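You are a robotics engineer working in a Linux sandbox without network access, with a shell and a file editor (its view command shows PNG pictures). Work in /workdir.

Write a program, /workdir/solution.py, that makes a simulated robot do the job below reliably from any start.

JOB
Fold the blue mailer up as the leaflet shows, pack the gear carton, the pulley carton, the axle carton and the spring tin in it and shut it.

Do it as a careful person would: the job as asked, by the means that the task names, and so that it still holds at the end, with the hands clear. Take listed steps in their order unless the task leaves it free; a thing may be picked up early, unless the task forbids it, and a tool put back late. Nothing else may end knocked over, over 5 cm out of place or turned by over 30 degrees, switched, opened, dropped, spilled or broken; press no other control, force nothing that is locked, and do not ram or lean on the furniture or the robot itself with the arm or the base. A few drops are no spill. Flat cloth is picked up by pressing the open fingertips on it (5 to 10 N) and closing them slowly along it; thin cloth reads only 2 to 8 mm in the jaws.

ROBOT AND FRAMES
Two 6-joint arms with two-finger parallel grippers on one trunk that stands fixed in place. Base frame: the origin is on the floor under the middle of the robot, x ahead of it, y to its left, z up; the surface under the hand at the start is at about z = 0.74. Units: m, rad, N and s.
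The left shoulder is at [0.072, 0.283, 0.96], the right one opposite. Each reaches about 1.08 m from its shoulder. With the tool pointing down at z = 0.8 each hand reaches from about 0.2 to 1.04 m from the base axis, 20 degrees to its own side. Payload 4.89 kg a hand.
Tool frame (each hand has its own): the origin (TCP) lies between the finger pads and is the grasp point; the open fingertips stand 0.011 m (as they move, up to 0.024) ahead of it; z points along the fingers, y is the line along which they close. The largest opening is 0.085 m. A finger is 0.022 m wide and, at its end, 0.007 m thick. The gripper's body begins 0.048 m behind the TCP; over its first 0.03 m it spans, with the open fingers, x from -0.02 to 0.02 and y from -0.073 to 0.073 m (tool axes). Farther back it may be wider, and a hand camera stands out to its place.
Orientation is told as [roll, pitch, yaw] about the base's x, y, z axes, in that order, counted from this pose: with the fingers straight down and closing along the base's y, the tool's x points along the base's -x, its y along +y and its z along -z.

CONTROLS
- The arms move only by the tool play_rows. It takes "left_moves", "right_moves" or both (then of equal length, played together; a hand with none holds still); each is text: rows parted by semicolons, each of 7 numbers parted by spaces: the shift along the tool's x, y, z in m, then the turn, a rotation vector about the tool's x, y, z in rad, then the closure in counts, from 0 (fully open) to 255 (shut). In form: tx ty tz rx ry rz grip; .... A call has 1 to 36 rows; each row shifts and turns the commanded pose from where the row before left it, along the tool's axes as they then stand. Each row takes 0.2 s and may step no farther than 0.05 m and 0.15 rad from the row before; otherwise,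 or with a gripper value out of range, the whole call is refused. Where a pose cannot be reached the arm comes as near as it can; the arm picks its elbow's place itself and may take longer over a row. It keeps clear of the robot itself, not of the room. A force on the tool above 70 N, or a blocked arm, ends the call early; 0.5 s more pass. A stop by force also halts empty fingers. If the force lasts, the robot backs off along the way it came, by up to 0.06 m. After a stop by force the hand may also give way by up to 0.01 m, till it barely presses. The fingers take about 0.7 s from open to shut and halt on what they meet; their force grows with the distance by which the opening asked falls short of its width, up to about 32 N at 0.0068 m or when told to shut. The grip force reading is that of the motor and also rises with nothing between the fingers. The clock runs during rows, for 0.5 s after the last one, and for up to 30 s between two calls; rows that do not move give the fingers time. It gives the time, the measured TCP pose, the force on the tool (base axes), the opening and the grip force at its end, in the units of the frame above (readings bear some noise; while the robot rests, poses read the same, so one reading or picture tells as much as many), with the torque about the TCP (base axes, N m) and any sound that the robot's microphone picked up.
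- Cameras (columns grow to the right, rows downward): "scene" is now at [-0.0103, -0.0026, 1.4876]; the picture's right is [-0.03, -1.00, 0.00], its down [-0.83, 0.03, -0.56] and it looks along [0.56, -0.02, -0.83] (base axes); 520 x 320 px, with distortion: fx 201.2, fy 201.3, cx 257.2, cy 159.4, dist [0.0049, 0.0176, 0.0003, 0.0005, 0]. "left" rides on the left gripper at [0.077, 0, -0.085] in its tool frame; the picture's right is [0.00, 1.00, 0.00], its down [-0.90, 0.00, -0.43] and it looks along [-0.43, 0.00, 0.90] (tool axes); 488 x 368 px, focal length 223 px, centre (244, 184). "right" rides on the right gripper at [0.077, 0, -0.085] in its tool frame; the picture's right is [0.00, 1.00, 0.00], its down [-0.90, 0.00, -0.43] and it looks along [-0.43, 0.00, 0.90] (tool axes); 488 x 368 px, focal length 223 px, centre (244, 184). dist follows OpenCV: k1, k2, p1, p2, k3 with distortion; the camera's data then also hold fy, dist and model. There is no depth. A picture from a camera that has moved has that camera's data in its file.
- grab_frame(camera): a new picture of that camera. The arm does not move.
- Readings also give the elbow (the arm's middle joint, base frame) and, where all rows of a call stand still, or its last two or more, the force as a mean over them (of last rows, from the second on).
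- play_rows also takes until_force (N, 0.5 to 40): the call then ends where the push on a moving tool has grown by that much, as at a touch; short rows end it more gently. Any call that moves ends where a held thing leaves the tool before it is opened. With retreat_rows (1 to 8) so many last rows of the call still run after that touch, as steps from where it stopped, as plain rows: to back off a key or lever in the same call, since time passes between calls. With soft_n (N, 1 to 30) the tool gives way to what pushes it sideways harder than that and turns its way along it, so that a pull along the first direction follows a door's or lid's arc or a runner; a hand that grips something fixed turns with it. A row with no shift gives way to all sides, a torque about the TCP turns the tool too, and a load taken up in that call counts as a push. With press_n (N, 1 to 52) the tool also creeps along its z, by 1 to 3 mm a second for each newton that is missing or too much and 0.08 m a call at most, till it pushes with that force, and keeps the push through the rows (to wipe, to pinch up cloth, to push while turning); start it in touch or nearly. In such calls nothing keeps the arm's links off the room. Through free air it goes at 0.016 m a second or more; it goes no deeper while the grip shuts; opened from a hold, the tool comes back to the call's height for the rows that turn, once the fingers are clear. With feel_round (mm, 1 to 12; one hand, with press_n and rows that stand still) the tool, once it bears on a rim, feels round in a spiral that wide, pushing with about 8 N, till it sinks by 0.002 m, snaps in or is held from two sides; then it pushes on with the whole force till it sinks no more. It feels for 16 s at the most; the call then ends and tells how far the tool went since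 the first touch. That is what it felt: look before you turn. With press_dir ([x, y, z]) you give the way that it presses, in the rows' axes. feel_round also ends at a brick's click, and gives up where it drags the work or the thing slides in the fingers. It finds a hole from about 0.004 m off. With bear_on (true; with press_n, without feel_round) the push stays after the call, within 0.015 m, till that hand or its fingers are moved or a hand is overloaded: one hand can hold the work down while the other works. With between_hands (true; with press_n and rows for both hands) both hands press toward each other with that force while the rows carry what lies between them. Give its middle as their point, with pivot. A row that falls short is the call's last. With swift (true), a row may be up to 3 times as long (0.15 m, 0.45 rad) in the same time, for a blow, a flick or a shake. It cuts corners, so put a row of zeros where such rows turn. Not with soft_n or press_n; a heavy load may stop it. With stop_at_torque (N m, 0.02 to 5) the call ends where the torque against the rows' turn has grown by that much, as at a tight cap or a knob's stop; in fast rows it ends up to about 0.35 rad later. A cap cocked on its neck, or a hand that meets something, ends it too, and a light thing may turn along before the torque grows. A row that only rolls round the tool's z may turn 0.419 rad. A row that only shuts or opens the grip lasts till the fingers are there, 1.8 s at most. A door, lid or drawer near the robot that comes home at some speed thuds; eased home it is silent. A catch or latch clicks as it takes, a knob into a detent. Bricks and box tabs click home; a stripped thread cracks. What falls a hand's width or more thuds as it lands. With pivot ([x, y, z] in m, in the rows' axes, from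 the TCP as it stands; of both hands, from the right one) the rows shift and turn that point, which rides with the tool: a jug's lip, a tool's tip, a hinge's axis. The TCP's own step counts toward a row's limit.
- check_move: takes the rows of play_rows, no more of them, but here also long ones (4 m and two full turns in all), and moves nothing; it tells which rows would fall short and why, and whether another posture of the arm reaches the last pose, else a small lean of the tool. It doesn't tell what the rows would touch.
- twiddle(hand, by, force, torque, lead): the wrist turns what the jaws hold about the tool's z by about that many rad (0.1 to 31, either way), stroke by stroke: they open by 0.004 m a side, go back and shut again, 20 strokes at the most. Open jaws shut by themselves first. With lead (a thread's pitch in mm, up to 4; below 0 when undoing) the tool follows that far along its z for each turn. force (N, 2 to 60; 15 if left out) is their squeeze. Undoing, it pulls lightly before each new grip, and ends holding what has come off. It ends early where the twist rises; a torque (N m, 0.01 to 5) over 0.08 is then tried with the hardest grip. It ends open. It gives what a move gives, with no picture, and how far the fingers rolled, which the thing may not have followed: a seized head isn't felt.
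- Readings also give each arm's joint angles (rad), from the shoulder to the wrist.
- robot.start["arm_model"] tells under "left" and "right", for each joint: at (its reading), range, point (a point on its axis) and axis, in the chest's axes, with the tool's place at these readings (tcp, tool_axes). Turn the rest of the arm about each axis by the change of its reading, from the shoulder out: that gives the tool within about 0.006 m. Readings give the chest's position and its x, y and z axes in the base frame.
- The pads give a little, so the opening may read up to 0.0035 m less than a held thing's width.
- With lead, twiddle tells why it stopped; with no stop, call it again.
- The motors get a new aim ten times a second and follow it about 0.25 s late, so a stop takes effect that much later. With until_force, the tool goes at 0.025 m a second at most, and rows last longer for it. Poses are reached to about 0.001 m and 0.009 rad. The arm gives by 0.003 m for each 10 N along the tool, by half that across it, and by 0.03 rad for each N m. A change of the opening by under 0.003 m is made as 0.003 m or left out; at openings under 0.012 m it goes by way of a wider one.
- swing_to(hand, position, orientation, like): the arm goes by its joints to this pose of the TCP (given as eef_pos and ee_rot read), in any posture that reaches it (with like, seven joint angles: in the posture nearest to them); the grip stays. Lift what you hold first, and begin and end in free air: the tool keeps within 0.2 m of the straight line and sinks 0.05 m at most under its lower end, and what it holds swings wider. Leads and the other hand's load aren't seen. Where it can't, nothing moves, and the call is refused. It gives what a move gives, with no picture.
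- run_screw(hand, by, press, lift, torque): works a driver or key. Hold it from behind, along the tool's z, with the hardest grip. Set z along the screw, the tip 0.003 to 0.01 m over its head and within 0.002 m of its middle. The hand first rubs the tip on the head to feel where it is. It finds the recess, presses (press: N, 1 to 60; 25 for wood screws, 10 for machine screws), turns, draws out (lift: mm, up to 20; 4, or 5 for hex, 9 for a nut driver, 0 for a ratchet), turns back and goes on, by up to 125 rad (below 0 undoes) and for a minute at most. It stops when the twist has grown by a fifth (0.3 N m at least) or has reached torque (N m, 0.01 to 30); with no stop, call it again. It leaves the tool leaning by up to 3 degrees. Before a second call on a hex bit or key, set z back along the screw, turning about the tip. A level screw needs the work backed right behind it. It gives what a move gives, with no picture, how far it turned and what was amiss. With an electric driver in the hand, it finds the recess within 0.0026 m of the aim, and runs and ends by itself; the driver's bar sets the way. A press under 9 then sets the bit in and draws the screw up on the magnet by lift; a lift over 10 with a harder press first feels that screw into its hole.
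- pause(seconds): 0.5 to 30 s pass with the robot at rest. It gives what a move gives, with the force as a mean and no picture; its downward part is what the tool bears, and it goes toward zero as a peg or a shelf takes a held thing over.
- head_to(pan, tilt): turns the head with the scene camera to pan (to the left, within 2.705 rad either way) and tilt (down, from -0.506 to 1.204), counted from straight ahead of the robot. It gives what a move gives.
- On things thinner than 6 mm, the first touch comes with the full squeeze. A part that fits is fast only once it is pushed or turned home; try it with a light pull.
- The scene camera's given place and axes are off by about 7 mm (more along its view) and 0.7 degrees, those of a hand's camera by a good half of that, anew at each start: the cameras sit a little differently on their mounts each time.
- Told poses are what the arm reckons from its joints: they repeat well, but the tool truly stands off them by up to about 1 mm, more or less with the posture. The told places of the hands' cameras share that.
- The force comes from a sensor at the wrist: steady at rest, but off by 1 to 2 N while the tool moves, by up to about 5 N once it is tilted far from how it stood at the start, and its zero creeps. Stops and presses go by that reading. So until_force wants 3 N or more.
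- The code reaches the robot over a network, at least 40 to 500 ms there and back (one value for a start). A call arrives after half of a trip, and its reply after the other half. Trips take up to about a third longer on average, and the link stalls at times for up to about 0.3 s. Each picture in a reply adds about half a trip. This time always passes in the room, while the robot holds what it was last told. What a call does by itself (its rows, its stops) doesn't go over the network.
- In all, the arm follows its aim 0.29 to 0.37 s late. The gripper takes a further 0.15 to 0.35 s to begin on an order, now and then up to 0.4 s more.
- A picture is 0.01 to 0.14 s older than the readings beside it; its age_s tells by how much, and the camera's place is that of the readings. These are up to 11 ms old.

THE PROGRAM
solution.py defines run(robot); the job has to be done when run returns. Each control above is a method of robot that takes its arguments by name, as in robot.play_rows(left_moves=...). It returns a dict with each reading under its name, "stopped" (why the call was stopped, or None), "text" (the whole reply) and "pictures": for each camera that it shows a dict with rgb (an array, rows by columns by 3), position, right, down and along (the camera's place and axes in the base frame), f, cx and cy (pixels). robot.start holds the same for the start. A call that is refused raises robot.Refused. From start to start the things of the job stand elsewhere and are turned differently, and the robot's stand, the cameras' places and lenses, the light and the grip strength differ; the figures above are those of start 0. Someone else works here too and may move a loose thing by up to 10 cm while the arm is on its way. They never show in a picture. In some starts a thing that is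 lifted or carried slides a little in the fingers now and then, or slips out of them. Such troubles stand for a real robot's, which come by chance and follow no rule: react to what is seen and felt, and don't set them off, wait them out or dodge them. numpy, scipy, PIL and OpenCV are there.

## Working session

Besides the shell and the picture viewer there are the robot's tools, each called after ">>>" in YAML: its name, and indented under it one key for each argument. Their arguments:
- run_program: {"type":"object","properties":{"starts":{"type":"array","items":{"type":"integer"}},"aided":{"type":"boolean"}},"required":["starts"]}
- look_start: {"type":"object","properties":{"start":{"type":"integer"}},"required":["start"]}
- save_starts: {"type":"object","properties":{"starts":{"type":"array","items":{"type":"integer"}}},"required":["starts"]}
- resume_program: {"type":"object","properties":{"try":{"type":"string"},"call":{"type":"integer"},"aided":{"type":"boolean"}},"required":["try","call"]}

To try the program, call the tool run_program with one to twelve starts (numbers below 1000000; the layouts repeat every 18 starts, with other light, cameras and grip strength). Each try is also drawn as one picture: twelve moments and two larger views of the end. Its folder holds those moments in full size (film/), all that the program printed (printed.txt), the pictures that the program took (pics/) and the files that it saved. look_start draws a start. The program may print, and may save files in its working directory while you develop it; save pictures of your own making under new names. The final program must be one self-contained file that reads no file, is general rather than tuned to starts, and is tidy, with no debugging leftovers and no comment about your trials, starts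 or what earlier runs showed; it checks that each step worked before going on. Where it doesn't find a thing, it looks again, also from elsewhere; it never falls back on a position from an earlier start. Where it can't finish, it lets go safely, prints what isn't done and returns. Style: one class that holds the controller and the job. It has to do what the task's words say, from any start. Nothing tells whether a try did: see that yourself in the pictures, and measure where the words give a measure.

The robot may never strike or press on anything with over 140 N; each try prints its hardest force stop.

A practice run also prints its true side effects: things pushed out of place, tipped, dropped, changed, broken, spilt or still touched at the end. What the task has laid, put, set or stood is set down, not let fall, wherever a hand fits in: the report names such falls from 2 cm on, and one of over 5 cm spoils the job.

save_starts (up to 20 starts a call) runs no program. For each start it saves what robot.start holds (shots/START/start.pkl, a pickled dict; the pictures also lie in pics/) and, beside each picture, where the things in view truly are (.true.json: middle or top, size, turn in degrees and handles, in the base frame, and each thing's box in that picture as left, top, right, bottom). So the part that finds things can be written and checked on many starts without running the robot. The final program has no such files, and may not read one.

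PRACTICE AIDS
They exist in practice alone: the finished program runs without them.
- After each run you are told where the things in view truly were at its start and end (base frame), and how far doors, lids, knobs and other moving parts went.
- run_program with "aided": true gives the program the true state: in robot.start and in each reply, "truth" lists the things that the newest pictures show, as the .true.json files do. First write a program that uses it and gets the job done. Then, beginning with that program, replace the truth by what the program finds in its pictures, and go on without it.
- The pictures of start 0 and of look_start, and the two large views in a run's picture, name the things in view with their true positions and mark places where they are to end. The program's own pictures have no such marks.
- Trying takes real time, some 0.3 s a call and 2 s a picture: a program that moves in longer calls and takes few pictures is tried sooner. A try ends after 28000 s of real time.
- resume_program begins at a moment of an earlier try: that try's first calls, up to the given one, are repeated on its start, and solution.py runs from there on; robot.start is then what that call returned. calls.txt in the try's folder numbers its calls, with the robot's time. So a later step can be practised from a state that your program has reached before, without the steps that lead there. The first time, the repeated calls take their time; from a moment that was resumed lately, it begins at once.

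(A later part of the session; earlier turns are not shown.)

```bash
cd /workdir; for s in 116 121 131 110; do echo == $s; grep -B7 -A1 -E "slipped|did not close" runs/051_start$s/log.txt | grep -v "^--" | cut -c1-170 | grep -E "set_jaws|carry|heard|PRINT|touch" ; done | head -70; grep -h "heard" runs/051_*/log.txt | sort | uniq -c
```

```text
== 116
#517 touch_down L -304.4 21.4 5.5 e 0.1 -0.2 -0.3 F 1 0 0 w66 o 1 -0 -0 
#518 set_jaws L -304.4 21.4 2.2 e 0.1 -0.2 -0.2 F 1 -0 0 w52 o 1 -0 -1 
#519 carry L -304.5 21.1 22.0 e 0.0 -0.5 -0.4 F 0 0 -1 w52 o 1 -0 -0 
#520 carry L -304.5 20.8 103.2 e 0.0 -0.7 -0.0 F 1 -0 -1 w40 o 1 -0 -1 stopped in row 3 (left hand): the held thing left the tool; the commanded pose is now the measured 
#521 carry L -304.2 21.8 101.4 e 0.3 0.3 -0.0 F 1 -0 -1 w0 o 1 -0 -1 
PRINT Mishap in packing the spring tin: the spring tin slipped out of the jaws.
#522 set_jaws L -304.2 21.8 101.3 e 0.0 0.0 -0.1 F 1 -0 -0 w13 o 1 -0 -0 
== 121
#582 touch_down L -308.2 151.5 8.3 e -0.3 -0.5 2.4 F 0 1 1 w66 o 1 -1 -0 
#583 set_jaws L -308.1 151.6 5.2 e -0.2 -0.4 2.7 F 0 1 2 w52 o 1 -0 0 
#584 carry L -308.1 151.4 25.4 e -0.3 -0.6 2.9 F -0 1 -1 w52 o 1 -1 -0 
#585 carry L -308.1 151.2 106.5 e -0.2 -0.8 3.4 F -1 1 0 w40 o 1 -1 -0 stopped in row 3 (left hand): the held thing left the tool; the commanded pose is now the measured 
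#586 carry L -307.4 152.4 101.7 e 0.4 0.3 0.3 F 0 0 1 w0 o 1 -1 -0 
PRINT Mishap in packing the spring tin: the spring tin slipped out of the jaws.
#587 set_jaws L -307.6 152.3 101.6 e -0.1 -0.1 0.0 F -0 -0 1 w13 o 0 -1 -0 
== 131
#37 touch_down L -272.2 -30.8 6.2 e 0.0 -0.2 0.4 F 0 -1 -0 w66 o -0 -0 1 
#38 set_jaws L -272.1 -30.8 3.0 e 0.1 -0.2 0.5 F 0 -1 0 w52 o -0 -0 1 
#39 carry L -272.1 -31.0 23.0 e 0.1 -0.4 0.5 F -0 -0 -1 w52 o -0 0 1 
#40 carry L -271.9 -31.1 45.4 e 0.3 -0.5 0.4 F 0 -1 -1 w52 o -1 -0 0 
#41 carry L -332.0 161.6 41.9 e 13.7 -44.7 0.1 F 0 -0 0 w24 o -1 -1 1 stopped in row 8 (left hand): the held thing left the tool; the commanded pose is now the measured o
#42 carry L -345.5 205.9 41.3 e 0.3 -0.5 -0.2 F 0 -1 -0 w0 o -0 -1 0 
PRINT Mishap in lifting the back wall: the spring tin slipped out of the jaws.
#43 set_jaws L -345.5 205.9 41.2 e 0.0 0.0 0.0 F 0 -1 -0 w13 o -0 -1 1 
#282 touch_down L -244.7 143.8 4.1 e -0.1 -0.3 0.2 F -0 -0 0 w40 o -0 1 0 
#283 set_jaws L -244.8 143.7 2.8 e -0.1 -0.4 0.3 F 0 -0 1 w26 o -0 1 0 
#284 carry L -244.8 143.7 22.3 e -0.1 -0.4 0.3 F 0 -0 -1 w15 o -0 0 0 stopped in row 2 (left hand): the held thing left the tool; the commanded pose is now the measured o
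#285 carry L -244.8 143.6 22.2 e -0.2 -0.5 0.2 F 0 -0 -0 w15 o -0 1 0 
#286 carry L -244.8 143.6 105.2 e -0.2 -0.5 0.6 F 0 -0 -0 w0 o 0 1 0 
PRINT Mishap in squaring the back wall: the axle carton slipped out of the jaws.
#287 set_jaws L -244.8 143.7 105.0 e 0.0 0.1 -0.1 F 0 -0 -0 w13 o 0 1 0 
#787 touch_down L -216.7 -0.5 6.3 e -0.1 0.9 0.6 F 0 1 1 w66 o -0 -0 -0 
#788 set_jaws L -216.7 -0.5 3.4 e -0.1 0.9 0.9 F -0 1 1 w52 o -1 -1 0 
#789 carry L -216.6 -0.8 23.4 e 0.0 0.6 0.9 F 0 1 -1 w52 o -0 -0 -0 
#790 carry L -216.4 -0.9 104.0 e 0.3 0.5 0.8 F 1 1 0 w39 o -0 -1 -0 stopped in row 3 (left hand): the held thing left the tool; the commanded pose is now the measured one
#791 carry L -216.3 -0.6 101.4 e 0.4 0.8 -0.1 F 0 1 0 w0 o -0 -1 -0 
PRINT Mishap in packing the spring tin: the spring tin slipped out of the jaws.
#792 set_jaws L -216.3 -0.6 101.3 e 0.0 0.0 0.0 F 1 2 0 w13 o -0 -1 -0 
#824 touch_down L -213.9 -2.5 6.4 e -0.3 1.2 0.6 F 0 1 0 w66 o -1 0 0 
#825 set_jaws L -213.8 -2.4 2.9 e -0.3 1.2 0.5 F 0 1 0 w51 o -1 0 0 
#826 carry L -213.8 -2.7 23.6 e -0.3 0.8 1.2 F 0 2 -0 w51 o -1 0 0 
#827 carry L -213.6 -3.4 102.5 e -0.1 0.2 0.0 F 0 2 -0 w34 o -1 0 0 stopped in row 3 (left hand): the held thing left the tool; the commanded pose is now the measured one
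#828 carry L -213.6 -3.2 101.5 e -0.0 0.4 0.0 F 0 1 0 w0 o -1 -0 0 
PRINT Mishap in packing the spring tin: the spring tin slipped out of the jaws.
#829 set_jaws L -213.6 -3.2 101.4 e 0.0 0.0 0.0 F 0 2 0 w13 o -1 0 0 
== 110
#541 touch_down L -326.8 117.8 7.4 e -0.1 0.8 1.6 F -0 -0 0 w66 o -0 1 0 
#542 set_jaws L -326.9 117.8 2.2 e -0.1 0.8 1.5 F -0 -0 0 w40 o -0 1 1 
PRINT Mishap in packing the spring tin: the jaws did not close on the spring tin.
#543 set_jaws L -326.9 117.8 4.0 e 0.0 0.0 0.0 F -0 -0 0 w52 o -0 1 1 
     22    ! heard: click, click
```

```bash
cd /workdir; for d in runs/051_*; do echo -n "${d#runs/051_} "; grep -A1 "shut_lid" $d/log.txt | grep "  T" | sed -E 's/.* lid=(-?[0-9]+)( tuck=(-?[0-9]+))?.*/\1\/\3/' | tr '\n' ' '; echo; done; grep -A22 "=== 19" runs/051_start122/log.txt | tail -12 | cut -c1-200;  tail -18 runs/051_start122/log.txt | cut -c1-200
```

```text
start109 -30/50 34/88 78/98 76/99 76/99 
start110 -31/50 33/86 77/98 75/99 75/99 
start112 -29/50 37/88 78/97 76/99 76/99 
start114 -32/50 35/87 79/96 76/99 76/99 
start116 -31/50 36/93 78/101 76/99 76/99 
start119 -30/50 32/91 73/106 72/101 72/101 
start121 -31/50 36/91 79/98 76/99 76/99 
start122 -31/50 34/87 79/97 77/99 77/99 
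start123 -31/50 34/88 78/97 76/99 76/99 
start125 -32/50 34/86 78/98 76/99 76/99 
start127 
start131 -30/50 33/88 74/103 74/100 74/100 
  T front=90 back=89 lid=-31 tuck=50 lr=92 lw=93 x=443 y=-138 yaw=-78 z741 tilt 0 iw -102 -1 33 ow -109 -1 33
#574 shut_lid L 0.7 -34.9 148.6 e 0.6 -1.1 2.6 F 0 -3 5 w0 o 0 -2 26 
  T front=90 back=91 lid=34 tuck=87 lr=92 lw=93 x=443 y=-138 yaw=-78 z741 tilt 0 iw -102 -1 33 ow -109 -1 33
#578 shut_lid L 0.3 -60.8 67.5 e 0.3 -2.9 0.4 F -1 -6 2 w0 o 0 -1 26 
  T front=90 back=87 lid=79 tuck=97 low=90 lr=92 liw=87 lw=93 x=444 y=-138 yaw=-79 z741 tilt 0 iw -101 1 33 ow -108 1 33
#582 shut_lid L 0.4 -73.9 66.7 e 0.5 -0.2 -0.4 F 0 1 -1 w0 o 0 -1 25 
  T front=90 back=89 lid=77 tuck=99 low=90 lr=92 liw=87 lw=93 z741 tilt 0 iw -101 1 33 ow -108 1 33
#586 shut_lid L 0.6 -45.7 105.3 e 0.5 -0.6 0.3 F -0 0 -1 w0 o 1 -1 26 
  T front=90 back=89 lid=77 tuck=99 low=90 lr=92 liw=87 lw=93 z741 tilt 0 iw -101 1 33 ow -108 1 33
#590 touch_down L 0.1 -45.4 61.8 e 0.1 -0.3 1.8 F -2 -1 4 w0 o 1 -1 25 
#592 rise L 0.2 -45.7 148.0 e 0.0 -0.4 -2.0 F -0 0 -1 w0 o 2 -1 24 
#593 rise R 111.3 -5.1 126.7 e -1.1 -1.8 -22.7 F 0 0 0 w49 o -0 0 -1 stopped in row 3 (right hand): the held thing left the tool; the commanded pose is now the measured one
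  T front=90 back=87 lid=79 tuck=97 low=90 lr=92 liw=87 lw=93 x=444 y=-138 yaw=-79 z741 tilt 0 iw -101 1 33 ow -108 1 33
#582 shut_lid L 0.4 -73.9 66.7 e 0.5 -0.2 -0.4 F 0 1 -1 w0 o 0 -1 25 
  T front=90 back=89 lid=77 tuck=99 low=90 lr=92 liw=87 lw=93 z741 tilt 0 iw -101 1 33 ow -108 1 33
#586 shut_lid L 0.6 -45.7 105.3 e 0.5 -0.6 0.3 F -0 0 -1 w0 o 1 -1 26 
  T front=90 back=89 lid=77 tuck=99 low=90 lr=92 liw=87 lw=93 z741 tilt 0 iw -101 1 33 ow -108 1 33
#590 touch_down L 0.1 -45.4 61.8 e 0.1 -0.3 1.8 F -2 -1 4 w0 o 1 -1 25 
#592 rise L 0.2 -45.7 148.0 e 0.0 -0.4 -2.0 F -0 0 -1 w0 o 2 -1 24 
#593 rise R 111.3 -5.1 126.7 e -1.1 -1.8 -22.7 F 0 0 0 w49 o -0 0 -1 stopped in row 3 (right hand): the held thing left the tool; the commanded pose is now the measured one
#594 rise R 112.0 -3.4 149.6 e -0.2 -0.2 0.1 F -0 0 -0 w49 o -0 0 -1 
#595 perch R 169.7 -69.6 200.0 e -0.3 0.4 -0.0 F -1 -0 1 w85 o -0 0 -1 
#596 perch L -169.8 -70.1 199.9 e 0.2 -0.1 -0.1 F -0 1 -0 w85 o -1 -0 2 
TRK #599 0.8s sh0.76 @ 446 -138 -79 err 99.0 99.0 99.0 front=89 back=91 lid=92(-16) tuck=88 lfe=90? lbe=91? low=90 lr=92 liw=87 lw=93 rfe=91? rbe=90? row=90 rr=95(-3) riw=85(+2) rw=93 BAD lid 
#600 set_jaws L -169.7 -72.1 199.8 e 0.2 0.1 -0.1 F -0 0 -0 w85 o -1 -0 2 
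#601 retreat L -169.7 -72.1 199.7 e 0.2 0.1 -0.4 F -0 0 -0 w85 o -1 -0 2 
#602 set_jaws R 170.2 -70.9 200.1 e 0.0 0.0 0.0 F -1 -0 2 w85 o -0 1 -1 
#603 retreat R 170.2 -70.9 200.1 e 0.0 0.0 0.0 F -1 -0 2 w85 o -0 0 -1 
PRINT The mailer is folded, packed and shut.
END sim 1250 {'front': 89, 'back': 91, 'lid': 92, 'low': 90, 'lr': 92, 'liw': 87, 'lw': 93, 'row': 90, 'rr': 95, 'riw': 85, 'rw': 93} {'g': '-55 25 12', 'p': '-59 -25 12', 'a': '41 36 11', 's': '26 -1
```

```bash
cd /workdir; for f in runs/04[3-7]_*/log.txt runs/05*/log.txt; do grep -H "slipped" $f | sed 's/runs\///; s/\/log.txt:PRINT Mishap in//' | cut -c1-120; done; echo; grep -h "^HELD" runs/04[67]_*/log.txt runs/05*/log.txt | awk '{n[$2]++; z=$6; if (z<-15.5|| $8>3) bad[$2]++} END {for (k in n) print k, n[k], bad[k]}'; grep -h "^HELD spring" runs/05*/log.txt | tr '\n' ';'; ls runs/051_start131; grep -E "^ *(78[7-9]|79[01])" runs/051_start131/calls.txt | cut -c1-250
```

```text
046_start79 packing the spring tin: the spring tin slipped out of the jaws.
047_start92 packing the axle carton: the axle carton slipped out of the jaws.
047_start94 packing the axle carton: the axle carton slipped out of the jaws.
047_start98 packing the spring tin: the spring tin slipped out of the jaws.
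051_start116 packing the spring tin: the spring tin slipped out of the jaws.
051_start121 packing the spring tin: the spring tin slipped out of the jaws.
051_start131 lifting the back wall: the spring tin slipped out of the jaws.
051_start131 squaring the back wall: the axle carton slipped out of the jaws.
051_start131 packing the spring tin: the spring tin slipped out of the jaws.
051_start131 packing the spring tin: the spring tin slipped out of the jaws.

axle 57 57
pulley 46 8
gear 56 9
spring 56 16
HELD spring tin 0.5 -0.7 -12.6 tilt 0;HELD spring tin 0.2 -0.0 -13.9 tilt 0;HELD spring tin -0.4 -2.2 -15.4 tilt 0;HELD spring tin 0.6 0.4 -15.0 tilt 0;HELD spring tin 0.3 -0.7 -14.5 tilt 0;HELD spring tin 0.0 -0.8 -16.1 tilt 0;HELD spring tin 0.4 -1.0 -16.2 tilt 0;HELD spring tin -0.1 0.1 -16.3 tilt 0;HELD spring tin -1.7 -1.5 -14.7 tilt 0;HELD spring tin 0.1 -2.8 -15.9 tilt 0;HELD spring tin -0.6 -0.8 -14.9 tilt 0;HELD spring tin 0.3 -1.5 -14.6 tilt 0;HELD spring tin -1.2 0.7 -14.3 tilt 0;HELD spring tin -0.4 -2.2 -14.8 tilt 0;HELD spring tin -2.8 -2.3 -15.1 tilt 0;HELD spring tin 0.2 -2.5 -15.5 tilt 0;HELD spring tin -1.2 0.4 -14.8 tilt 0;HELD spring tin 0.4 -2.2 -14.3 tilt 0;HELD spring tin -0.9 1.3 -2.8 tilt 27;HELD spring tin -1.4 0.1 -13.8 tilt 0;HELD spring tin 0.1 0.0 -15.2 tilt 0;calls.txt
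ck00.pkl
ck01.pkl
ck02.pkl
ck03.pkl
ck04.pkl
ck05.pkl
ck06.pkl
ck07.pkl
ck08.pkl
ck09.pkl
ck10.pkl
ck11.pkl
ck12.pkl
ck13.pkl
ck14.pkl
ck15.pkl
ck16.pkl
ck17.pkl
ck18.pkl
ck19.pkl
film
film.png
itm0033_s.pkl
itm0035_s.pkl
itm0057_a.pkl
itm0057_g.pkl
itm0057_p.pkl
itm0057_s.pkl
itm0063_p.pkl
itm0065_p.pkl
itm0078_p.pkl
itm0091_g.pkl
itm0093_g.pkl
itm0106_g.pkl
itm0157_g.pkl
itm0159_g.pkl
itm0172_g.pkl
itm0239_a.pkl
itm0253_a.pkl
itm0253_g.pkl
itm0253_p.pkl
itm0253_s.pkl
itm0259_s.pkl
itm0261_s.pkl
itm0274_s.pkl
itm0278_a.pkl
itm0280_a.pkl
itm0301_a.pkl
itm0301_g.pkl
itm0301_p.pkl
itm0301_s.pkl
itm0307_a.pkl
itm0309_a.pkl
itm0322_a.pkl
itm0643_g.pkl
itm0645_g.pkl
itm0662_g.pkl
itm0672_g.pkl
itm0676_p.pkl
itm0678_p.pkl
itm0696_g.pkl
itm0696_p.pkl
itm0706_g.pkl
itm0706_p.pkl
itm0710_s.pkl
itm0712_s.pkl
itm0725_s.pkl
itm0729_a.pkl
itm0731_a.pkl
itm0744_a.pkl
itm0748_a.pkl
itm0750_a.pkl
itm0769_a.pkl
itm0769_g.pkl
itm0769_p.pkl
itm0779_a.pkl
itm0779_g.pkl
itm0779_p.pkl
itm0783_s.pkl
itm0785_s.pkl
itm0806_s.pkl
itm0820_s.pkl
itm0822_s.pkl
itm0843_s.pkl
itm0857_s.pkl
itm0859_s.pkl
itm0877_a.pkl
itm0877_g.pkl
itm0877_p.pkl
itm0877_s.pkl
itm0882_a.pkl
itm0882_g.pkl
itm0882_p.pkl
itm0882_s.pkl
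log.txt
pics
printed.txt
solution.py
survey.pkl
trk0030.pkl
trk0052.pkl
trk0060.pkl
trk0086.pkl
trk0114.pkl
trk0121.pkl
trk0127.pkl
trk0146.pkl
trk0152.pkl
trk0180.pkl
trk0189.pkl
trk0198.pkl
trk0205.pkl
trk0211.pkl
trk0228.pkl
trk0234.pkl
trk0248.pkl
trk0256.pkl
trk0296.pkl
trk0304.pkl
trk0333.pkl
trk0345.pkl
trk0352.pkl
trk0358.pkl
trk0368.pkl
trk0378.pkl
trk0384.pkl
trk0389.pkl
trk0396.pkl
trk0405.pkl
trk0413.pkl
trk0419.pkl
trk0424.pkl
trk0431.pkl
trk0440.pkl
trk0448.pkl
trk0483.pkl
trk0489.pkl
trk0501.pkl
trk0508.pkl
trk0515.pkl
trk0550.pkl
trk0566.pkl
trk0572.pkl
trk0577.pkl
trk0584.pkl
trk0600.pkl
trk0611.pkl
trk0617.pkl
trk0629.pkl
trk0636.pkl
trk0639.pkl
trk0662.pkl
trk0672.pkl
trk0696.pkl
trk0706.pkl
trk0769.pkl
trk0779.pkl
trk0801.pkl
trk0809.pkl
trk0814.pkl
trk0817.pkl
trk0838.pkl
trk0846.pkl
trk0851.pkl
trk0854.pkl
trk0877.pkl
trk0882.pkl
trk0886.pkl
trk0891.pkl
trk0897.pkl
trk0927.pkl
787 1515.3 s play_rows
788 1517.8 s play_rows
789 1518.9 s play_rows
790 1520.3 s play_rows
791 1521.2 s play_rows
```

```bash
cd /workdir; sed -n '/=== 12/,/=== 13/p' runs/051_start109/log.txt | grep -vE "park|retreat|perch|set_jaws R|rise|fold_wing|pinch|bear" | cut -c1-150 | head -90
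```

```text
=== 12 folding the left wing  call 481 sim 1014 real 1816 cpu 82 mem 214
#482 set_jaws L -42.7 -63.9 7.4 e -0.9 -1.4 -9.8 F 0 -1 -0 w30 o 0 1 -0 
TRK #487 0.1s sh0.43 @ 452 -421 -96 err 0.7 0.7 -0.3 front=90? back=89? lid=-4(+4) lfe=90? lbe=90? low=90 lr=90(+2) liw=89(-2) rfe=91? rbe=90? row=90 
PLAN lid flaps 27 452 -421 -96 -> 522 -151 -61 2.0s
#490 pick L -272.2 58.6 152.8 e 1.5 -0.1 1.4 F -0 0 1 w40 o -0 -0 -1 
ITEM #492 axle carton -275 58 206 err -1.0 1.1 1.0 tilt0 z748
#493 pick L -273.8 58.1 92.9 e 0.9 -0.4 1.5 F 1 -0 1 w40 o -0 0 -1 
ITEM #494 axle carton -275 58 204 err -1.0 1.1 -1.0 tilt0 z748
#495 pick L -274.5 58.6 30.5 e 0.2 0.1 1.1 F 0 0 0 w40 o -0 0 -1 
#496 touch_down L -274.3 58.3 5.1 e 0.4 -0.2 1.2 F 1 0 1 w40 o -1 0 -1 
#497 set_jaws L -274.3 58.3 3.3 e 0.4 -0.2 1.2 F 0 0 1 w15 o -1 0 -1 
PRINT Mishap in folding the left wing: the jaws did not close on the axle carton.
#498 set_jaws L -274.3 58.3 3.8 e 0.0 0.0 0.0 F 0 -0 1 w27 o -1 0 -2 
TRK #507 0.1s sh0.43 @ 452 -421 -96 err 0.8 0.6 -0.3 front=89? back=89? lid=-4(+4) lfe=90? lbe=90? low=90 lr=90(+2) liw=89(-2) rfe=91? rbe=90? row=90 
ITEM #512 gear carton -316 -210 206 err 1.0 -0.9 1.0 tilt0 z749
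ITEM #512 pulley carton -195 -198 216 err -1.0 1.1 -1.0 tilt0 z749
ITEM #512 axle carton -189 13 190 err -6.0 2.1 -12.0 BAD tilt0 z748
ITEM #512 spring tin -258 -105 80 err 1.0 -1.9 0.0 tilt0 z749
=== again
TRK #515 0.1s sh0.54 @ 452 -421 -97 err 0.9 0.9 -0.7 front=90 back=90(-2) lid=-4(+3) lfe=90? lbe=90? low=91? lr=90(+2) liw=87? rfe=91? rbe=90? row=90 
PLAN lid flaps 32 452 -421 -97 -> 562 -151 -67 2.1s
#520 drag_by_wall L -100.8 21.8 37.0 e 0.7 -1.3 -1.0 F 1 -1 -0 w3 o 0 0 -1 
#521 set_jaws L -101.1 21.7 38.5 e 0.6 -1.5 -0.1 F 1 -1 0 w30 o -0 -1 -1 
TRK #525 0.9s sh0.69 @ 519 -392 -117 err 0.1 1.2 0.2 front=90 back=90 lid=-4(+2) lfe=90? lbe=90? low=90 lr=90(+2) liw=89(-2) rfe=91? rbe=90? row=90? r
PLAN lid flaps 24 519 -392 -117 -> 559 -152 -67 2.6s
#531 drag_by_wall L -121.8 -62.2 37.2 e -0.4 0.3 -0.8 F 1 1 0 w3 o -1 0 -2 
#532 set_jaws L -122.1 -62.3 37.9 e -0.4 0.3 -0.7 F 1 1 0 w30 o -1 -0 -1 
TRK #536 0.9s sh0.65 @ 569 -311 -102 err 0.2 0.8 0.5 front=90 back=90 lid=-4(+2) lfe=90? lbe=90? low=90 lr=90(+2) liw=89(-2) rfe=90(+2) rbe=90? row=90
PLAN lid flaps 16 569 -311 -102 -> 559 -151 -67 2.5s
#538 pick L -56.9 -97.0 151.0 e 1.1 0.6 -0.4 F 0 0 1 w40 o -0 0 -1 
ITEM #540 axle carton -67 -95 212 err -1.0 1.1 0.0 tilt0 z748
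PRINT Mishap in folding the left wing: there is no room to take the axle carton.
#541 set_jaws L -56.8 -97.3 153.0 e 0.1 -0.3 0.2 F 0 0 1 w52 o -1 0 -1 
TRK #549 0.2s sh0.61 @ 570 -312 -102 err 1.0 0.4 0.4 front=90 back=90? lid=-4 lfe=90? lbe=90? low=90 lr=90(+2) liw=89(-2) rfe=91? rbe=90? row=90 rr=94
ITEM #554 gear carton -162 -331 212 err 1.0 -1.9 1.0 tilt0 z749
ITEM #554 pulley carton -44 -309 222 err -1.0 1.1 -1.0 tilt0 z749
ITEM #554 axle carton -67 -101 196 err -6.0 2.1 -16.0 BAD tilt0 z748
ITEM #554 spring tin -115 -222 86 err 1.0 -1.9 0.0 tilt0 z749
=== again
TRK #557 0.1s sh0.69 @ 570 -311 -102 err 1.1 0.5 0.0 front=90 back=90 lid=-4 lfe=90? lbe=90? low=91? lr=92? liw=87? rfe=91? rbe=90? row=90 rr=94(-2) r
PLAN lid flaps 17 570 -311 -102 -> 550 -151 -62 2.6s
#562 drag_by_wall R -30.2 -64.4 38.9 e -0.1 0.0 0.9 F 0 1 -2 w3 o 1 -1 0 
TRK #567 0.8s sh0.66 @ 580 -233 -97 err 0.8 1.1 -0.1 front=90 back=90 lid=-4 lfe=90 lbe=90? low=91? lr=90(+2) liw=87? rfe=91? rbe=90? row=90 rr=94(-2)
PLAN lid flaps 9 580 -233 -97 -> 520 -143 -62 2.6s
#570 pick L 4.7 -94.9 151.9 e -0.3 1.0 0.5 F -0 -0 1 w40 o -0 0 -1 
ITEM #572 axle carton 3 -95 203 err -1.0 2.1 -1.0 tilt0 z748
PRINT Mishap in folding the left wing: there is no room to take the axle carton.
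#573 set_jaws L 4.5 -94.9 153.8 e -0.2 -0.0 0.1 F -0 -0 1 w52 o -1 0 -1 
TRK #581 0.1s sh0.61 @ 580 -234 -97 err 1.3 0.5 0.1 front=90? back=90? lid=-4 lfe=90 lbe=90? low=90(+2) lr=90(+2) liw=89(-2) rfe=91? rbe=90? row=90 rr
ITEM #586 gear carton -111 -318 207 err 1.0 -0.9 1.0 tilt0 z749
ITEM #586 pulley carton 9 -305 219 err -1.0 1.1 1.0 tilt0 z749
ITEM #586 axle carton 2 -101 191 err -6.0 2.1 -13.0 BAD tilt0 z748
ITEM #586 spring tin -54 -212 81 err 1.0 -1.9 0.0 tilt0 z749
=== again
TRK #589 0.1s sh0.71 @ 581 -235 -97 err 2.1 -0.5 0.0 front=90 back=90? lid=-4 lfe=90? lbe=90? low=92? lr=92? liw=87? rfe=91? rbe=90? row=90 rr=94(-2) 
PLAN lid flaps 10 581 -235 -97 -> 541 -145 -67 2.3s
#594 drag_by_wall R -12.4 -72.8 36.6 e 1.1 -0.7 -1.3 F 0 1 -1 w3 o 1 0 0 
TRK #599 0.8s sh0.65 @ 560 -153 -77 err 0.7 1.7 -0.0 front=90 back=90 lid=-3 lfe=90 lbe=90? low=92? lr=90(+2) liw=89(-2) rfe=91? rbe=90? row=90 rr=94(
PLAN lid flaps 2 560 -153 -77 -> 540 -143 -67 2.2s
#602 pick L 51.1 -92.8 151.6 e 0.3 0.5 0.2 F 1 0 1 w40 o -0 1 -1 
ITEM #604 axle carton 53 -89 183 err -1.0 0.1 -1.0 tilt0 z748
#605 pick L 53.4 -86.9 91.1 e 0.4 1.7 -0.3 F 1 -0 1 w40 o 0 0 -1 
ITEM #606 axle carton 52 -89 183 err -1.0 1.1 -1.0 tilt0 z748
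#607 pick L 52.0 -85.5 33.6 e 0.0 2.7 3.0 F 2 1 6 w49 o -0 1 -1 
#608 touch_down L 52.7 -86.5 16.5 e 0.7 2.0 5.8 F 0 0 5 w72 o -0 0 -1 
#609 set_jaws L 52.2 -86.8 16.7 e 0.2 1.7 0.3 F 2 0 5 w72 o -0 1 -1 
PRINT Mishap in folding the left wing: the jaws did not close on the axle carton.
#610 set_jaws L 53.4 -85.8 27.7 e 1.0 0.9 9.4 F -2 -2 22 w76 o -1 0 -1 
TRK #619 0.1s sh0.59 @ 566 -151 -74 err 0.9 1.3 -0.3 front=90? back=90? lid=-4 lfe=90 lbe=90? low=90(+2) lr=90(+2) liw=90(-3) rfe=91? rbe=90? row=90 r
ITEM #624 gear carton -141 -259 184 err 1.0 -0.9 1.0 tilt0 z749
ITEM #624 pulley carton -25 -294 194 err -1.0 1.1 -1.0 tilt0 z749
ITEM #624 axle carton 48 -102 170 err -4.0 0.1 -10.0 BAD tilt0 z748
ITEM #624 spring tin -48 -184 58 err 1.0 -1.9 0.0 tilt0 z749
=== again
TRK #627 0.1s sh0.64 @ 567 -152 -74 err 2.2 -0.4 0.0 front=89? back=90? lid=-3? lfe=90? lbe=90? low=92? lr=92? liw=87? rfe=91? rbe=90? row=91? rr=93 r
PLAN lid flaps 2 567 -152 -74 -> 547 -142 -64 2.4s
#632 drag_by_wall L -47.4 -83.1 40.0 e 1.2 2.1 2.0 F 1 -0 1 w3 o -1 0 -0 
#633 set_jaws L -47.6 -83.1 40.7 e 1.2 2.1 2.0 F 1 0 0 w30 o -0 1 -1 
TRK #637 0.7s sh0.57 @ 548 -138 -63 err 0.5 0.9 0.6 front=90 back=90 lid=-4 lfe=90? lbe=90? low=90 lr=90(+2) liw=90(-3) rfe=90(+2) rbe=90? row=90? rr=
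PLAN lid flaps 0 548 -138 -63 -> 548 -138 -63 0.0s
TRK #643 0.2s sh0.60 @ 548 -138 -63 err 1.1 0.8 0.5 front=90 back=90? lid=-4 lfe=90? lbe=90? low=90 lr=90(+2) liw=90(-3) rfe=90(+2) rbe=90? row=90 rr=
TRK #650 0.1s sh0.59 @ 550 -138 -63 err -0.4 1.0 -0.5 front=90 back=90 lid=-3 lfe=90 lbe=90? low=90 lr=90(+2) liw=90(-3) rfe=90(+2) rbe=90? row=90 rr=
TRK #666 0.7s sh0.57 @ 551 -137 -63 err -0.0 1.6 -0.5 front=90 back=90 lfe=90 lbe=90? low=90? lr=92? liw=90(-3) lw=93? rfe=90(+2) rbe=90? row=90 rr=93
=== 13 creasing the tuck flap  call 666 sim 1342 real 2366 cpu 121 mem 214
```

```bash
cd /workdir; for s in 109 114; do echo == $s; grep -B16 "raising the front wall: the fold" runs/051_start$s/log.txt | cut -c1-150;  sed -n '/raising the front wall: the fold/,/=== 3/p' runs/051_start$s/log.txt | grep -E "TRK|raise_front|PLAN" | cut -c1-150; done; echo; grep -B12 "=== 3" runs/051_start112/log.txt | cut -c1-150
```

```text
== 109
#174 raise_front R -85.5 -139.9 119.8 e -0.5 0.5 -0.2 F -0 1 -1 w0 o 7 -8 44 
#175 land R -85.2 -134.5 24.8 e -0.2 1.0 -0.2 F -1 1 -1 w0 o 7 -9 45 
#176 touch_down R -84.8 -134.6 -0.6 e 0.2 0.8 5.4 F -2 1 2 w0 o 6 -8 44 
#177 feel_edge R -84.9 -129.9 -0.4 e 0.0 0.6 0.7 F 1 -2 1 w0 o 7 -7 44 
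#178 feel_edge R -85.1 -129.3 -0.6 e -0.2 -0.5 0.5 F 1 -6 3 w0 o 6 -7 44 
#179 feel_edge R -84.8 -128.9 -0.3 e 0.2 -2.4 0.8 F -0 -8 4 w0 o 6 -7 44 
#180 feel_edge R -84.6 -127.6 -0.5 e 0.4 -2.6 0.6 F 1 -12 4 w0 o 8 -5 43 
#181 feel_edge R -84.5 -127.2 -0.5 e 0.4 -3.0 0.6 F 2 -12 4 w0 o 8 -4 43 
#182 feel_edge R -84.4 -126.6 -0.5 e 0.5 -3.1 0.6 F 2 -13 4 w0 o 6 -4 43 
#183 raise_front R -84.9 -108.9 31.8 e 0.0 0.9 -0.3 F -0 0 -1 w0 o 5 -2 43 
#184 raise_front R -85.2 -134.1 1.2 e -0.3 1.3 0.3 F -0 0 -1 w0 o 4 -2 43 
#185 raise_front R -85.3 -105.0 38.7 e -0.3 1.2 -0.5 F -0 0 -1 w0 o 5 -2 43 
#186 raise_front R -69.6 -17.0 17.7 e 0.4 0.8 0.1 F -0 0 0 w0 o 4 -3 43 
#188 raise_front R -85.3 -105.0 130.3 e -0.3 0.5 0.3 F -0 -0 -1 w0 o 4 -3 44 
#189 perch R 170.4 -69.5 200.0 e 0.5 0.4 0.3 F -0 1 -0 w84 o 3 -3 43 
TRK #192 1.0s sh0.48 @ 521 -472 -103 err -0.4 -0.1 0.2 front=10(-2) back=62 lid=16?  
PRINT Mishap in raising the front wall: the fold did not stay.
TRK #202 0.9s sh0.56 @ 520 -473 -103 err -1.0 0.3 0.1 front=10? back=62? lid=16?  
TRK #210 0.2s sh0.63 @ 521 -472 -103 err -0.2 1.3 0.1 front=10 back=62 lid=14(+2)  
PLAN front wall 0 521 -472 -103 -> 521 -472 -103 0.0s
TRK #215 0.1s sh0.56 @ 520 -473 -103 err -1.1 0.5 0.1 front=10? back=61? lid=16?  
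TRK #221 0.2s sh0.54 @ 520 -472 -103 err -0.8 0.7 0.1 front=10 back=62 lid=16?  
#222 raise_front R -85.3 -139.9 119.6 e -0.3 0.6 -0.4 F -0 0 -1 w0 o 7 -7 43 
#223 raise_front R -85.0 -143.0 4.3 e -0.0 0.3 -0.4 F -1 0 -0 w0 o 7 -7 43 
#224 raise_front R -84.9 -109.4 39.7 e 0.1 -3.0 0.5 F 1 -11 5 w0 o 6 -3 43 
#225 raise_front R -70.3 -21.2 28.0 e -0.1 -3.4 10.4 F -2 -17 30 w0 o 7 -2 44 
#227 raise_front R -84.7 -105.1 129.6 e 0.4 0.4 -0.4 F -0 1 -1 w0 o 6 -3 45 
TRK #231 0.9s sh0.54 @ 529 -472 -102 err 0.9 -0.2 0.4 front=89 back=62 lid=16? lfe=-19(-2) rfe=-19  
== 114
TRK #87 0.1s sh0.70 @ 580 -86 -54 err 0.6 -1.2 -0.3 back=66 lid=13?  
#88 raise_front R -85.0 -140.6 120.4 e -0.1 -0.1 0.4 F 1 0 0 w0 o 7 -2 44 
#89 land R -85.0 -135.7 25.8 e -0.1 -0.2 0.8 F 0 1 0 w0 o 7 -3 44 
#90 touch_down R -85.4 -136.6 -0.5 e -0.4 -1.0 5.5 F 0 1 0 w0 o 7 -2 44 
#91 feel_edge R -85.0 -131.1 -0.7 e -0.1 -0.5 0.3 F 0 -1 3 w0 o 7 -2 44 
#92 feel_edge R -85.1 -130.4 -0.6 e -0.1 -1.6 0.4 F 1 -4 4 w0 o 7 -2 44 
#93 feel_edge R -85.3 -129.7 -0.7 e -0.3 -3.6 0.3 F 2 -10 6 w0 o 7 -2 44 
#94 feel_edge R -85.1 -129.1 -0.7 e -0.1 -4.1 0.3 F 1 -12 6 w0 o 6 -2 43 
#95 feel_edge R -85.0 -128.3 -0.6 e 0.0 -3.9 0.4 F 3 -13 6 w0 o 5 -1 43 
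#96 raise_front R -84.5 -116.2 32.6 e 0.5 -4.6 -0.6 F 3 -12 3 w0 o 3 1 43 
#97 raise_front R -85.2 -135.7 1.1 e -0.2 -0.2 0.1 F -0 1 0 w0 o 3 0 43 
#98 raise_front R -85.6 -108.9 39.3 e -0.6 -2.5 0.1 F 0 -7 3 w0 o 2 1 43 
#99 raise_front R -72.0 -23.2 28.3 e -1.8 -5.3 10.7 F -4 -20 28 w0 o 3 1 45 
#101 raise_front R -85.2 -106.1 130.2 e -0.2 -0.7 0.2 F 0 0 0 w0 o 2 1 46 
#102 perch R 170.4 -70.5 199.8 e 0.5 -0.5 -0.1 F -0 1 -0 w85 o 1 0 46 
TRK #105 0.8s sh0.65 @ 582 -82 -53 err 0.2 -1.2 -0.4 front=90(-18) back=66 lid=13? lfe=-21 rfe=-21(+7) BAD front,rfe 
PRINT Mishap in raising the front wall: the fold did not stay.
TRK #115 0.8s sh0.57 @ 583 -81 -53 err 1.2 -0.4 -0.4 front=89? back=66? lid=13? lfe=-21 rfe=-21  

#94 feel_edge R -85.3 -130.1 -0.3 e -0.3 -1.2 0.5 F -0 -5 5 w0 o 4 -2 44 
#95 feel_edge R -85.1 -129.2 -0.4 e -0.1 -3.2 0.4 F -2 -11 6 w0 o 4 -2 44 
#96 feel_edge R -84.8 -129.0 -0.4 e 0.2 -4.1 0.4 F -2 -12 7 w0 o 4 -2 43 
#97 feel_edge R -84.8 -129.0 -0.4 e 0.2 -4.7 0.4 F -2 -12 7 w0 o 4 -2 44 
#98 feel_edge R -84.7 -128.6 -0.4 e 0.3 -5.0 0.4 F 1 -14 8 w0 o 4 -1 43 
#99 raise_front R -83.7 -115.8 32.8 e 1.2 -4.0 -0.6 F 4 -12 4 w0 o 3 1 44 
#100 raise_front R -84.9 -135.1 1.3 e 0.0 0.4 0.1 F -1 0 0 w0 o 4 1 44 
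#101 raise_front R -85.1 -109.2 38.7 e -0.1 -2.8 -0.5 F -2 -7 2 w0 o 4 1 44 
#102 raise_front R -71.0 -22.5 28.4 e -0.9 -4.7 10.9 F -1 -17 30 w0 o 4 1 43 
#104 raise_front R -84.6 -105.8 129.6 e 0.4 -0.4 -0.4 F -0 1 0 w0 o 4 1 44 
#105 perch R 169.9 -70.5 200.0 e -0.1 -0.5 0.0 F 1 0 -1 w85 o 4 0 43 
TRK #108 0.8s sh0.63 @ 432 -156 -77 err 0.2 -0.5 0.3 front=90 back=64 lid=13? lfe=-22(+2) rfe=-22  
=== 3 squaring the back wall  call 108 sim 224 real 360 cpu 15 mem 197
```

```bash
cd /workdir
sed -n 1,215p src/c_vision.py
```

```text
    # ---------------------------------------------------------------- pictures

    def model_card(self):
        """Each panel as a convex slab (its planes, and which of them are blue), and points along the borders of its faces."""
        self.slabs, points, tangents, owners = [], [], [], []
        for index, (name, (*_, outline)) in enumerate(PANELS.items()):
            corners = [(x, y, z) for x, y in outline for z in (0, CARD)]
            planes = np.unique(ConvexHull(corners).equations.round(6), axis=0)
            blue = abs(planes[:, 2]) > 0.9
            for _, point, axis, _ in (PANELS[other] for other in CREASES if name in (other, PANELS[other][0])):
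                blue |= (abs(planes[:, :2] @ point + planes[:, 3]) < 0.1) & (abs(planes[:, :2] @ axis) < 1e-3)
            self.slabs.append((planes, blue))
            for a, b in zip(corners, corners[2:] + corners[:2]):
                edge = np.subtract(b, a)
                count = int(np.linalg.norm(edge) / 9)
                points += [a + edge * (i + 0.5) / count for i in range(count)]
                tangents += [unit(edge)] * count
                owners += [index] * count
        self.border = np.array(points), np.array(tangents), np.array(owners)

    def own_body(self):
        """Balls (x, y, z, radius) that cover both arms."""
        balls = []
        for hand in SIDE:
            (tcp, axes), width = self.measured(hand), self.opening(hand)
            tip, elbow = self.tip_length(width), 1000 * vec(*self.reply[hand + "_elbow"])
            links = [((0, 0, tip - 85), (0, 0, -150), 44), ((0, 0, -150), (0, 0, -242), 55), ((40, 0, -100), (85, 0, -100), 35)]
            for s in (-1, 1):
                knuckle = (0, s * (width / 2 + 9), tip - 40)
                links += [((0, s * (width / 2 + 3), tip - 6), knuckle, 14), (knuckle, (0, s * (width / 4 + 48), tip - 85), 21)]
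            links = [(tcp + axes @ a, tcp + axes @ b, radius) for a, b, radius in links]
            links += [(tcp - 242 * axes[:, 2], elbow, 100), (elbow, self.shoulder(hand), 90)]
            balls += [(*centre, radius) for a, b, radius in links for centre in np.linspace(a, b, 8)]
        return np.array(balls)

    def view_of(self, camera, picture):
        """A picture freed of distortion, with its camera and the pixels that the arms leave clear."""
        rgb = np.ascontiguousarray(picture["rgb"])
        lens = np.array([[picture["f"], 0, picture["cx"]], [0, picture.get("fy", picture["f"]), picture["cy"]], [0, 0, 1]])
        if picture.get("dist") is not None:
            rgb = cv2.undistort(rgb, lens, vec(*picture["dist"]))
        rgb = rgb.astype(np.float32)
        view = {"camera": camera, "rgb": rgb, "lens": lens, "warmth": rgb[..., 0] - 0.4 * rgb[..., 2], "blue": self.blueness(rgb),
                "position": 1000 * vec(*picture["position"]),
                "axes": np.array([picture["right"], picture["down"], picture["along"]]).T}
        rows, columns = rgb.shape[:2]
        origin, rays = self.rays(view, np.dstack(np.meshgrid(np.arange(1.5, columns, 4), np.arange(1.5, rows, 4))))
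        balls = self.own_body()
        distance = np.linalg.norm(balls[:, :3] - origin, axis=1)
        balls, distance = balls[distance > balls[:, 3] + 5], distance[distance > balls[:, 3] + 5]
        clear = (rays @ (balls[:, :3] - origin).T < np.sqrt(distance ** 2 - balls[:, 3] ** 2)).all(-1)
        view["clear"] = cv2.resize(clear.astype(np.float32), (columns, rows))
        return view

    def look(self, *cameras):
        return [self.view_of(camera, self.note(self.robot.grab_frame(camera=camera))["pictures"][camera]) for camera in cameras]

    def eye(self, view, state=None):
        """The camera's place and axes, corrected for how it sits on its mount."""
        error = vec(*[(state or self.state)[view["camera"], i] for i in range(6)])
        return view["position"] + view["axes"] @ error[:3], view["axes"] @ turn(*error[3:])

    def project(self, view, points, state=None):
        origin, axes = self.eye(view, state)
        seen = (points - origin) @ axes @ view["lens"].T
        return np.where(seen[..., 2:] > 20, seen[..., :2] / np.maximum(seen[..., 2:], 20), -1000)

    def rays(self, view, pixels, state=None):
        origin, axes = self.eye(view, state)
        back = axes @ np.linalg.inv(view["lens"])
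        return origin, unit(pixels @ back[:, :2].T + back[:, 2])

    @staticmethod
    def sample(image, pixels):
        return cv2.remap(image, pixels.astype(np.float32), None, cv2.INTER_LINEAR)

    def from_above(self, view, image, grid):
        """What the image shows at the points of a grid, and where that is in clear sight."""
        pixels = self.project(view, grid)
        return self.sample(image, pixels), self.sample(view["clear"], pixels) > 0.99

    @staticmethod
    def level_grid(centre, half, cell, height):
        """A square of points at one height; its rows run along y and its columns along x."""
        steps = np.arange(-half, half + cell / 2, cell)
        x, y = np.meshgrid(centre[0] + steps, centre[1] + steps)
        return np.dstack([x, y, np.full_like(x, height)])

    @staticmethod
    def blueness(rgb):
        """From +1 for the card's blue to -1 for any other colour."""
        red, green, blue = cv2.split(rgb)
        return np.clip(np.minimum((blue - red) / (blue + red + 20) - 0.1, (blue - green) / (blue + green + 20) - 0.02) * 16, -1, 1)

    # ---------------------------------------------------------------- seeing the mailer

    @staticmethod
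    def panel_frames(state):
        """Where each panel is: rotations and shifts from the flat blank to the base frame."""
        frames = {"floor": (turn(z=state["yaw"]), vec(state["x"], state["y"], state["z"]))}
        for name in CREASES:
            parent, point, axis, _ = PANELS[name]
            fold, point = turn(*(vec(*axis) * state[name])), vec(*point, CARD / 2)
            axes, origin = frames[parent]
            frames[name] = axes @ fold, origin + axes @ (point - fold @ point)
        return [np.array(part) for part in zip(*frames.values())]

    def panel_corners(self, state):
        return [np.array([(x, y, CARD / 2) for x, y in outline]) @ axes.T + shift
                for (*_, outline), axes, shift in zip(PANELS.values(), *self.panel_frames(state))]

    def cast(self, view, pixels, state):
        """For each pixel: how far off the card is there, and whether it is blue (its cut edges are brown)."""
        origin, rays = self.rays(view, pixels.reshape(-1, 2), state)
        rays = rays.astype(np.float32).T
        depth, face = np.full(rays.shape[1], np.inf), np.zeros(rays.shape[1], bool)
        for (planes, blue), axes, shift in zip(self.slabs, *self.panel_frames(state)):
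            normals = planes[:, :3] @ axes.T
            slope = normals.astype(np.float32) @ rays + 1e-9
            reach = (normals @ (shift - origin) - planes[:, 3]).astype(np.float32)[:, None] / slope
            entries = np.where(slope < 0, reach, 0)
            entry = entries.max(0)
            hit = (entry < np.where(slope > 0, reach, np.inf).min(0)) & (entry < depth)
            depth[hit], face[hit] = entry[hit], blue[entries[:, hit].argmax(0)]
        return depth.reshape(pixels.shape[:-1]), face.reshape(pixels.shape[:-1])

    def border_points(self, state, chosen=slice(None), ahead=0.0):
        points, tangents, owners = (part[chosen] for part in self.border)
        axes, shifts = self.panel_frames(state)
        return np.einsum("nij,nj->ni", axes[owners], points + ahead * tangents) + shifts[owners]

    def match_borders(self, view, state, search):
        """Slides the model's pattern across each visible border; gives points, normals, found pixels and weights."""
        points = self.border_points(state)
        pixels = self.project(view, points, state)
        normals = unit(self.project(view, self.border_points(state, ahead=1.0), state) - pixels)[:, ::-1] * (1, -1)

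        def across(chosen, half):
            return pixels[chosen, None] + np.arange(-half, half + 0.1, 0.5)[:, None] * normals[chosen, None]

        chosen = np.flatnonzero(self.sample(view["clear"], across(slice(None), 5)).min(1) > 0.99)
        depth, face = self.cast(view, across(chosen, 0.25), state)
        in_front = depth.min(1) > np.linalg.norm(points[chosen] - self.eye(view, state)[0], axis=1) - 6
        chosen = chosen[in_front & (face[:, 0] != face[:, 1])]
        if len(chosen) == 0:
            return chosen, np.zeros((0, 2)), np.zeros((0, 2)), np.zeros(0)
        pattern = ndimage.gaussian_filter1d(1.0 - self.cast(view, across(chosen, 4.25), state)[1], 1.8, axis=1, mode="nearest")
        pattern -= pattern.mean(1, keepdims=True)
        seen = self.sample(view["warmth"], across(chosen, 4.25 + search))
        seen = np.lib.stride_tricks.sliding_window_view(seen, pattern.shape[1], axis=1)
        seen = seen - seen.mean(2, keepdims=True)
        overlap = np.einsum("nsk,nk->ns", seen, unit(pattern))
        likeness = overlap / np.sqrt((seen ** 2).sum(2) + 150)
        offsets = np.arange(-search, search + 0.1, 0.5)
        best = (likeness - 0.1 * (offsets / search) ** 2)[:, 1:-1].argmax(1) + 1
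        before, peak, after = (likeness[np.arange(len(best)), best + i] for i in (-1, 0, 1))
        offset = offsets[best] + np.clip(0.25 * (after - before) / np.maximum(2 * peak - before - after, 1e-4), -0.5, 0.5)
        weight = np.clip((peak - 0.6) / 0.3, 0, 1) * np.minimum(np.linalg.norm(pattern, axis=1) / 1.8, 1) ** 2
        return chosen, normals[chosen], pixels[chosen] + offset[:, None] * normals[chosen], weight

    def fit(self, views, state, spreads, searches):
        """Moves the named unknowns, each expected within its spread, till the model lies on the pictures.

        Gives the new state, the share of the borders that agree, and a score for comparing it with other fits.
        """
        names, spread = list(spreads), vec(*spreads.values())
        state, prior = dict(state), vec(*[state[name] for name in names])
        for search in searches:
            matches = [self.match_borders(view, state, search) for view in views]
            weight = np.concatenate([match[3] for match in matches])

            def misses(trial):
                points = self.border_points(trial)
                return np.concatenate([((self.project(view, points[chosen], trial) - found) * normals).sum(1)
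                                       for view, (chosen, normals, found, _) in zip(views, matches)])

            miss, now = misses(state), vec(*[state[name] for name in names])
            slopes = np.array([misses({**state, name: state[name] + 0.01}) - miss for name in names]).T / 0.01
            step = np.zeros(len(names))
            for scale in np.geomspace(search, 0.2 + search / 10, 8):
                trust = 0.5 * weight / (1 + ((miss + slopes @ step) / scale) ** 2) ** 2
                stiffness = slopes.T * trust @ slopes + np.diag(spread ** -2)
                step = np.linalg.solve(stiffness, (prior - now) / spread ** 2 - slopes.T @ (trust * miss))
            state.update(zip(names, now + step))
        agreed = (weight / (1 + ((miss + slopes @ step) / 1.2) ** 2)).sum()
        return Fit(state, agreed / (len(weight) + 10), agreed - 0.45 * len(weight) + sum(self.blue_area(view, state) for view in views) / 160)

    def blue_area(self, view, state):
        """The area of the model that the picture shows blue, less what it does not; far pictures count less."""
        covered = np.zeros(view["clear"].shape, np.uint8)
        for corners in self.panel_corners(state):
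            pixels = self.project(view, corners, state)
            if (pixels > -1000).all():
                cv2.fillConvexPoly(covered, np.int32(pixels * 16), 1, shift=4)
        distance = np.linalg.norm(view["position"] - self.frame[1])
        return (covered * view["clear"] * view["blue"]).sum() * distance * min(distance, 350) / view["lens"][0, 0] ** 2

    def card_point(self, name, x, y):
        """Where a point of the flat blank is now, in the mailer frame."""
        axes, shift = (part[list(PANELS).index(name)] for part in self.panel_frames(self.state))
        return self.to_mailer(axes @ (x, y, CARD / 2) + shift)

    def silhouette(self, state, grid, eye=None):
        """The cells of a level grid that the card covers, seen from an eye or from straight above."""
        covered, cell = np.zeros(grid.shape[:2], np.uint8), grid[0, 1, 0] - grid[0, 0, 0]
        for corners in self.panel_corners(state):
            if eye is not None:
                corners = eye + (corners - eye) * (grid[0, 0, 2] - eye[2]) / (corners[:, 2:] - eye[2])
            cv2.fillConvexPoly(covered, np.int32((corners - grid[0, 0])[:, :2] / cell * 16), 1, shift=4)
        return covered > 0

    def search_mailer(self, views, state, yaws):
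        """Searches the whole table for the mailer, folded as in a state; gives its place and how well it matches."""
        grid = self.level_grid((500, 0), 1000, 6, self.state["z"] + CARD)
        window = self.level_grid((state["x"], state["y"]), 396, 6, self.state["z"] + CARD)
```

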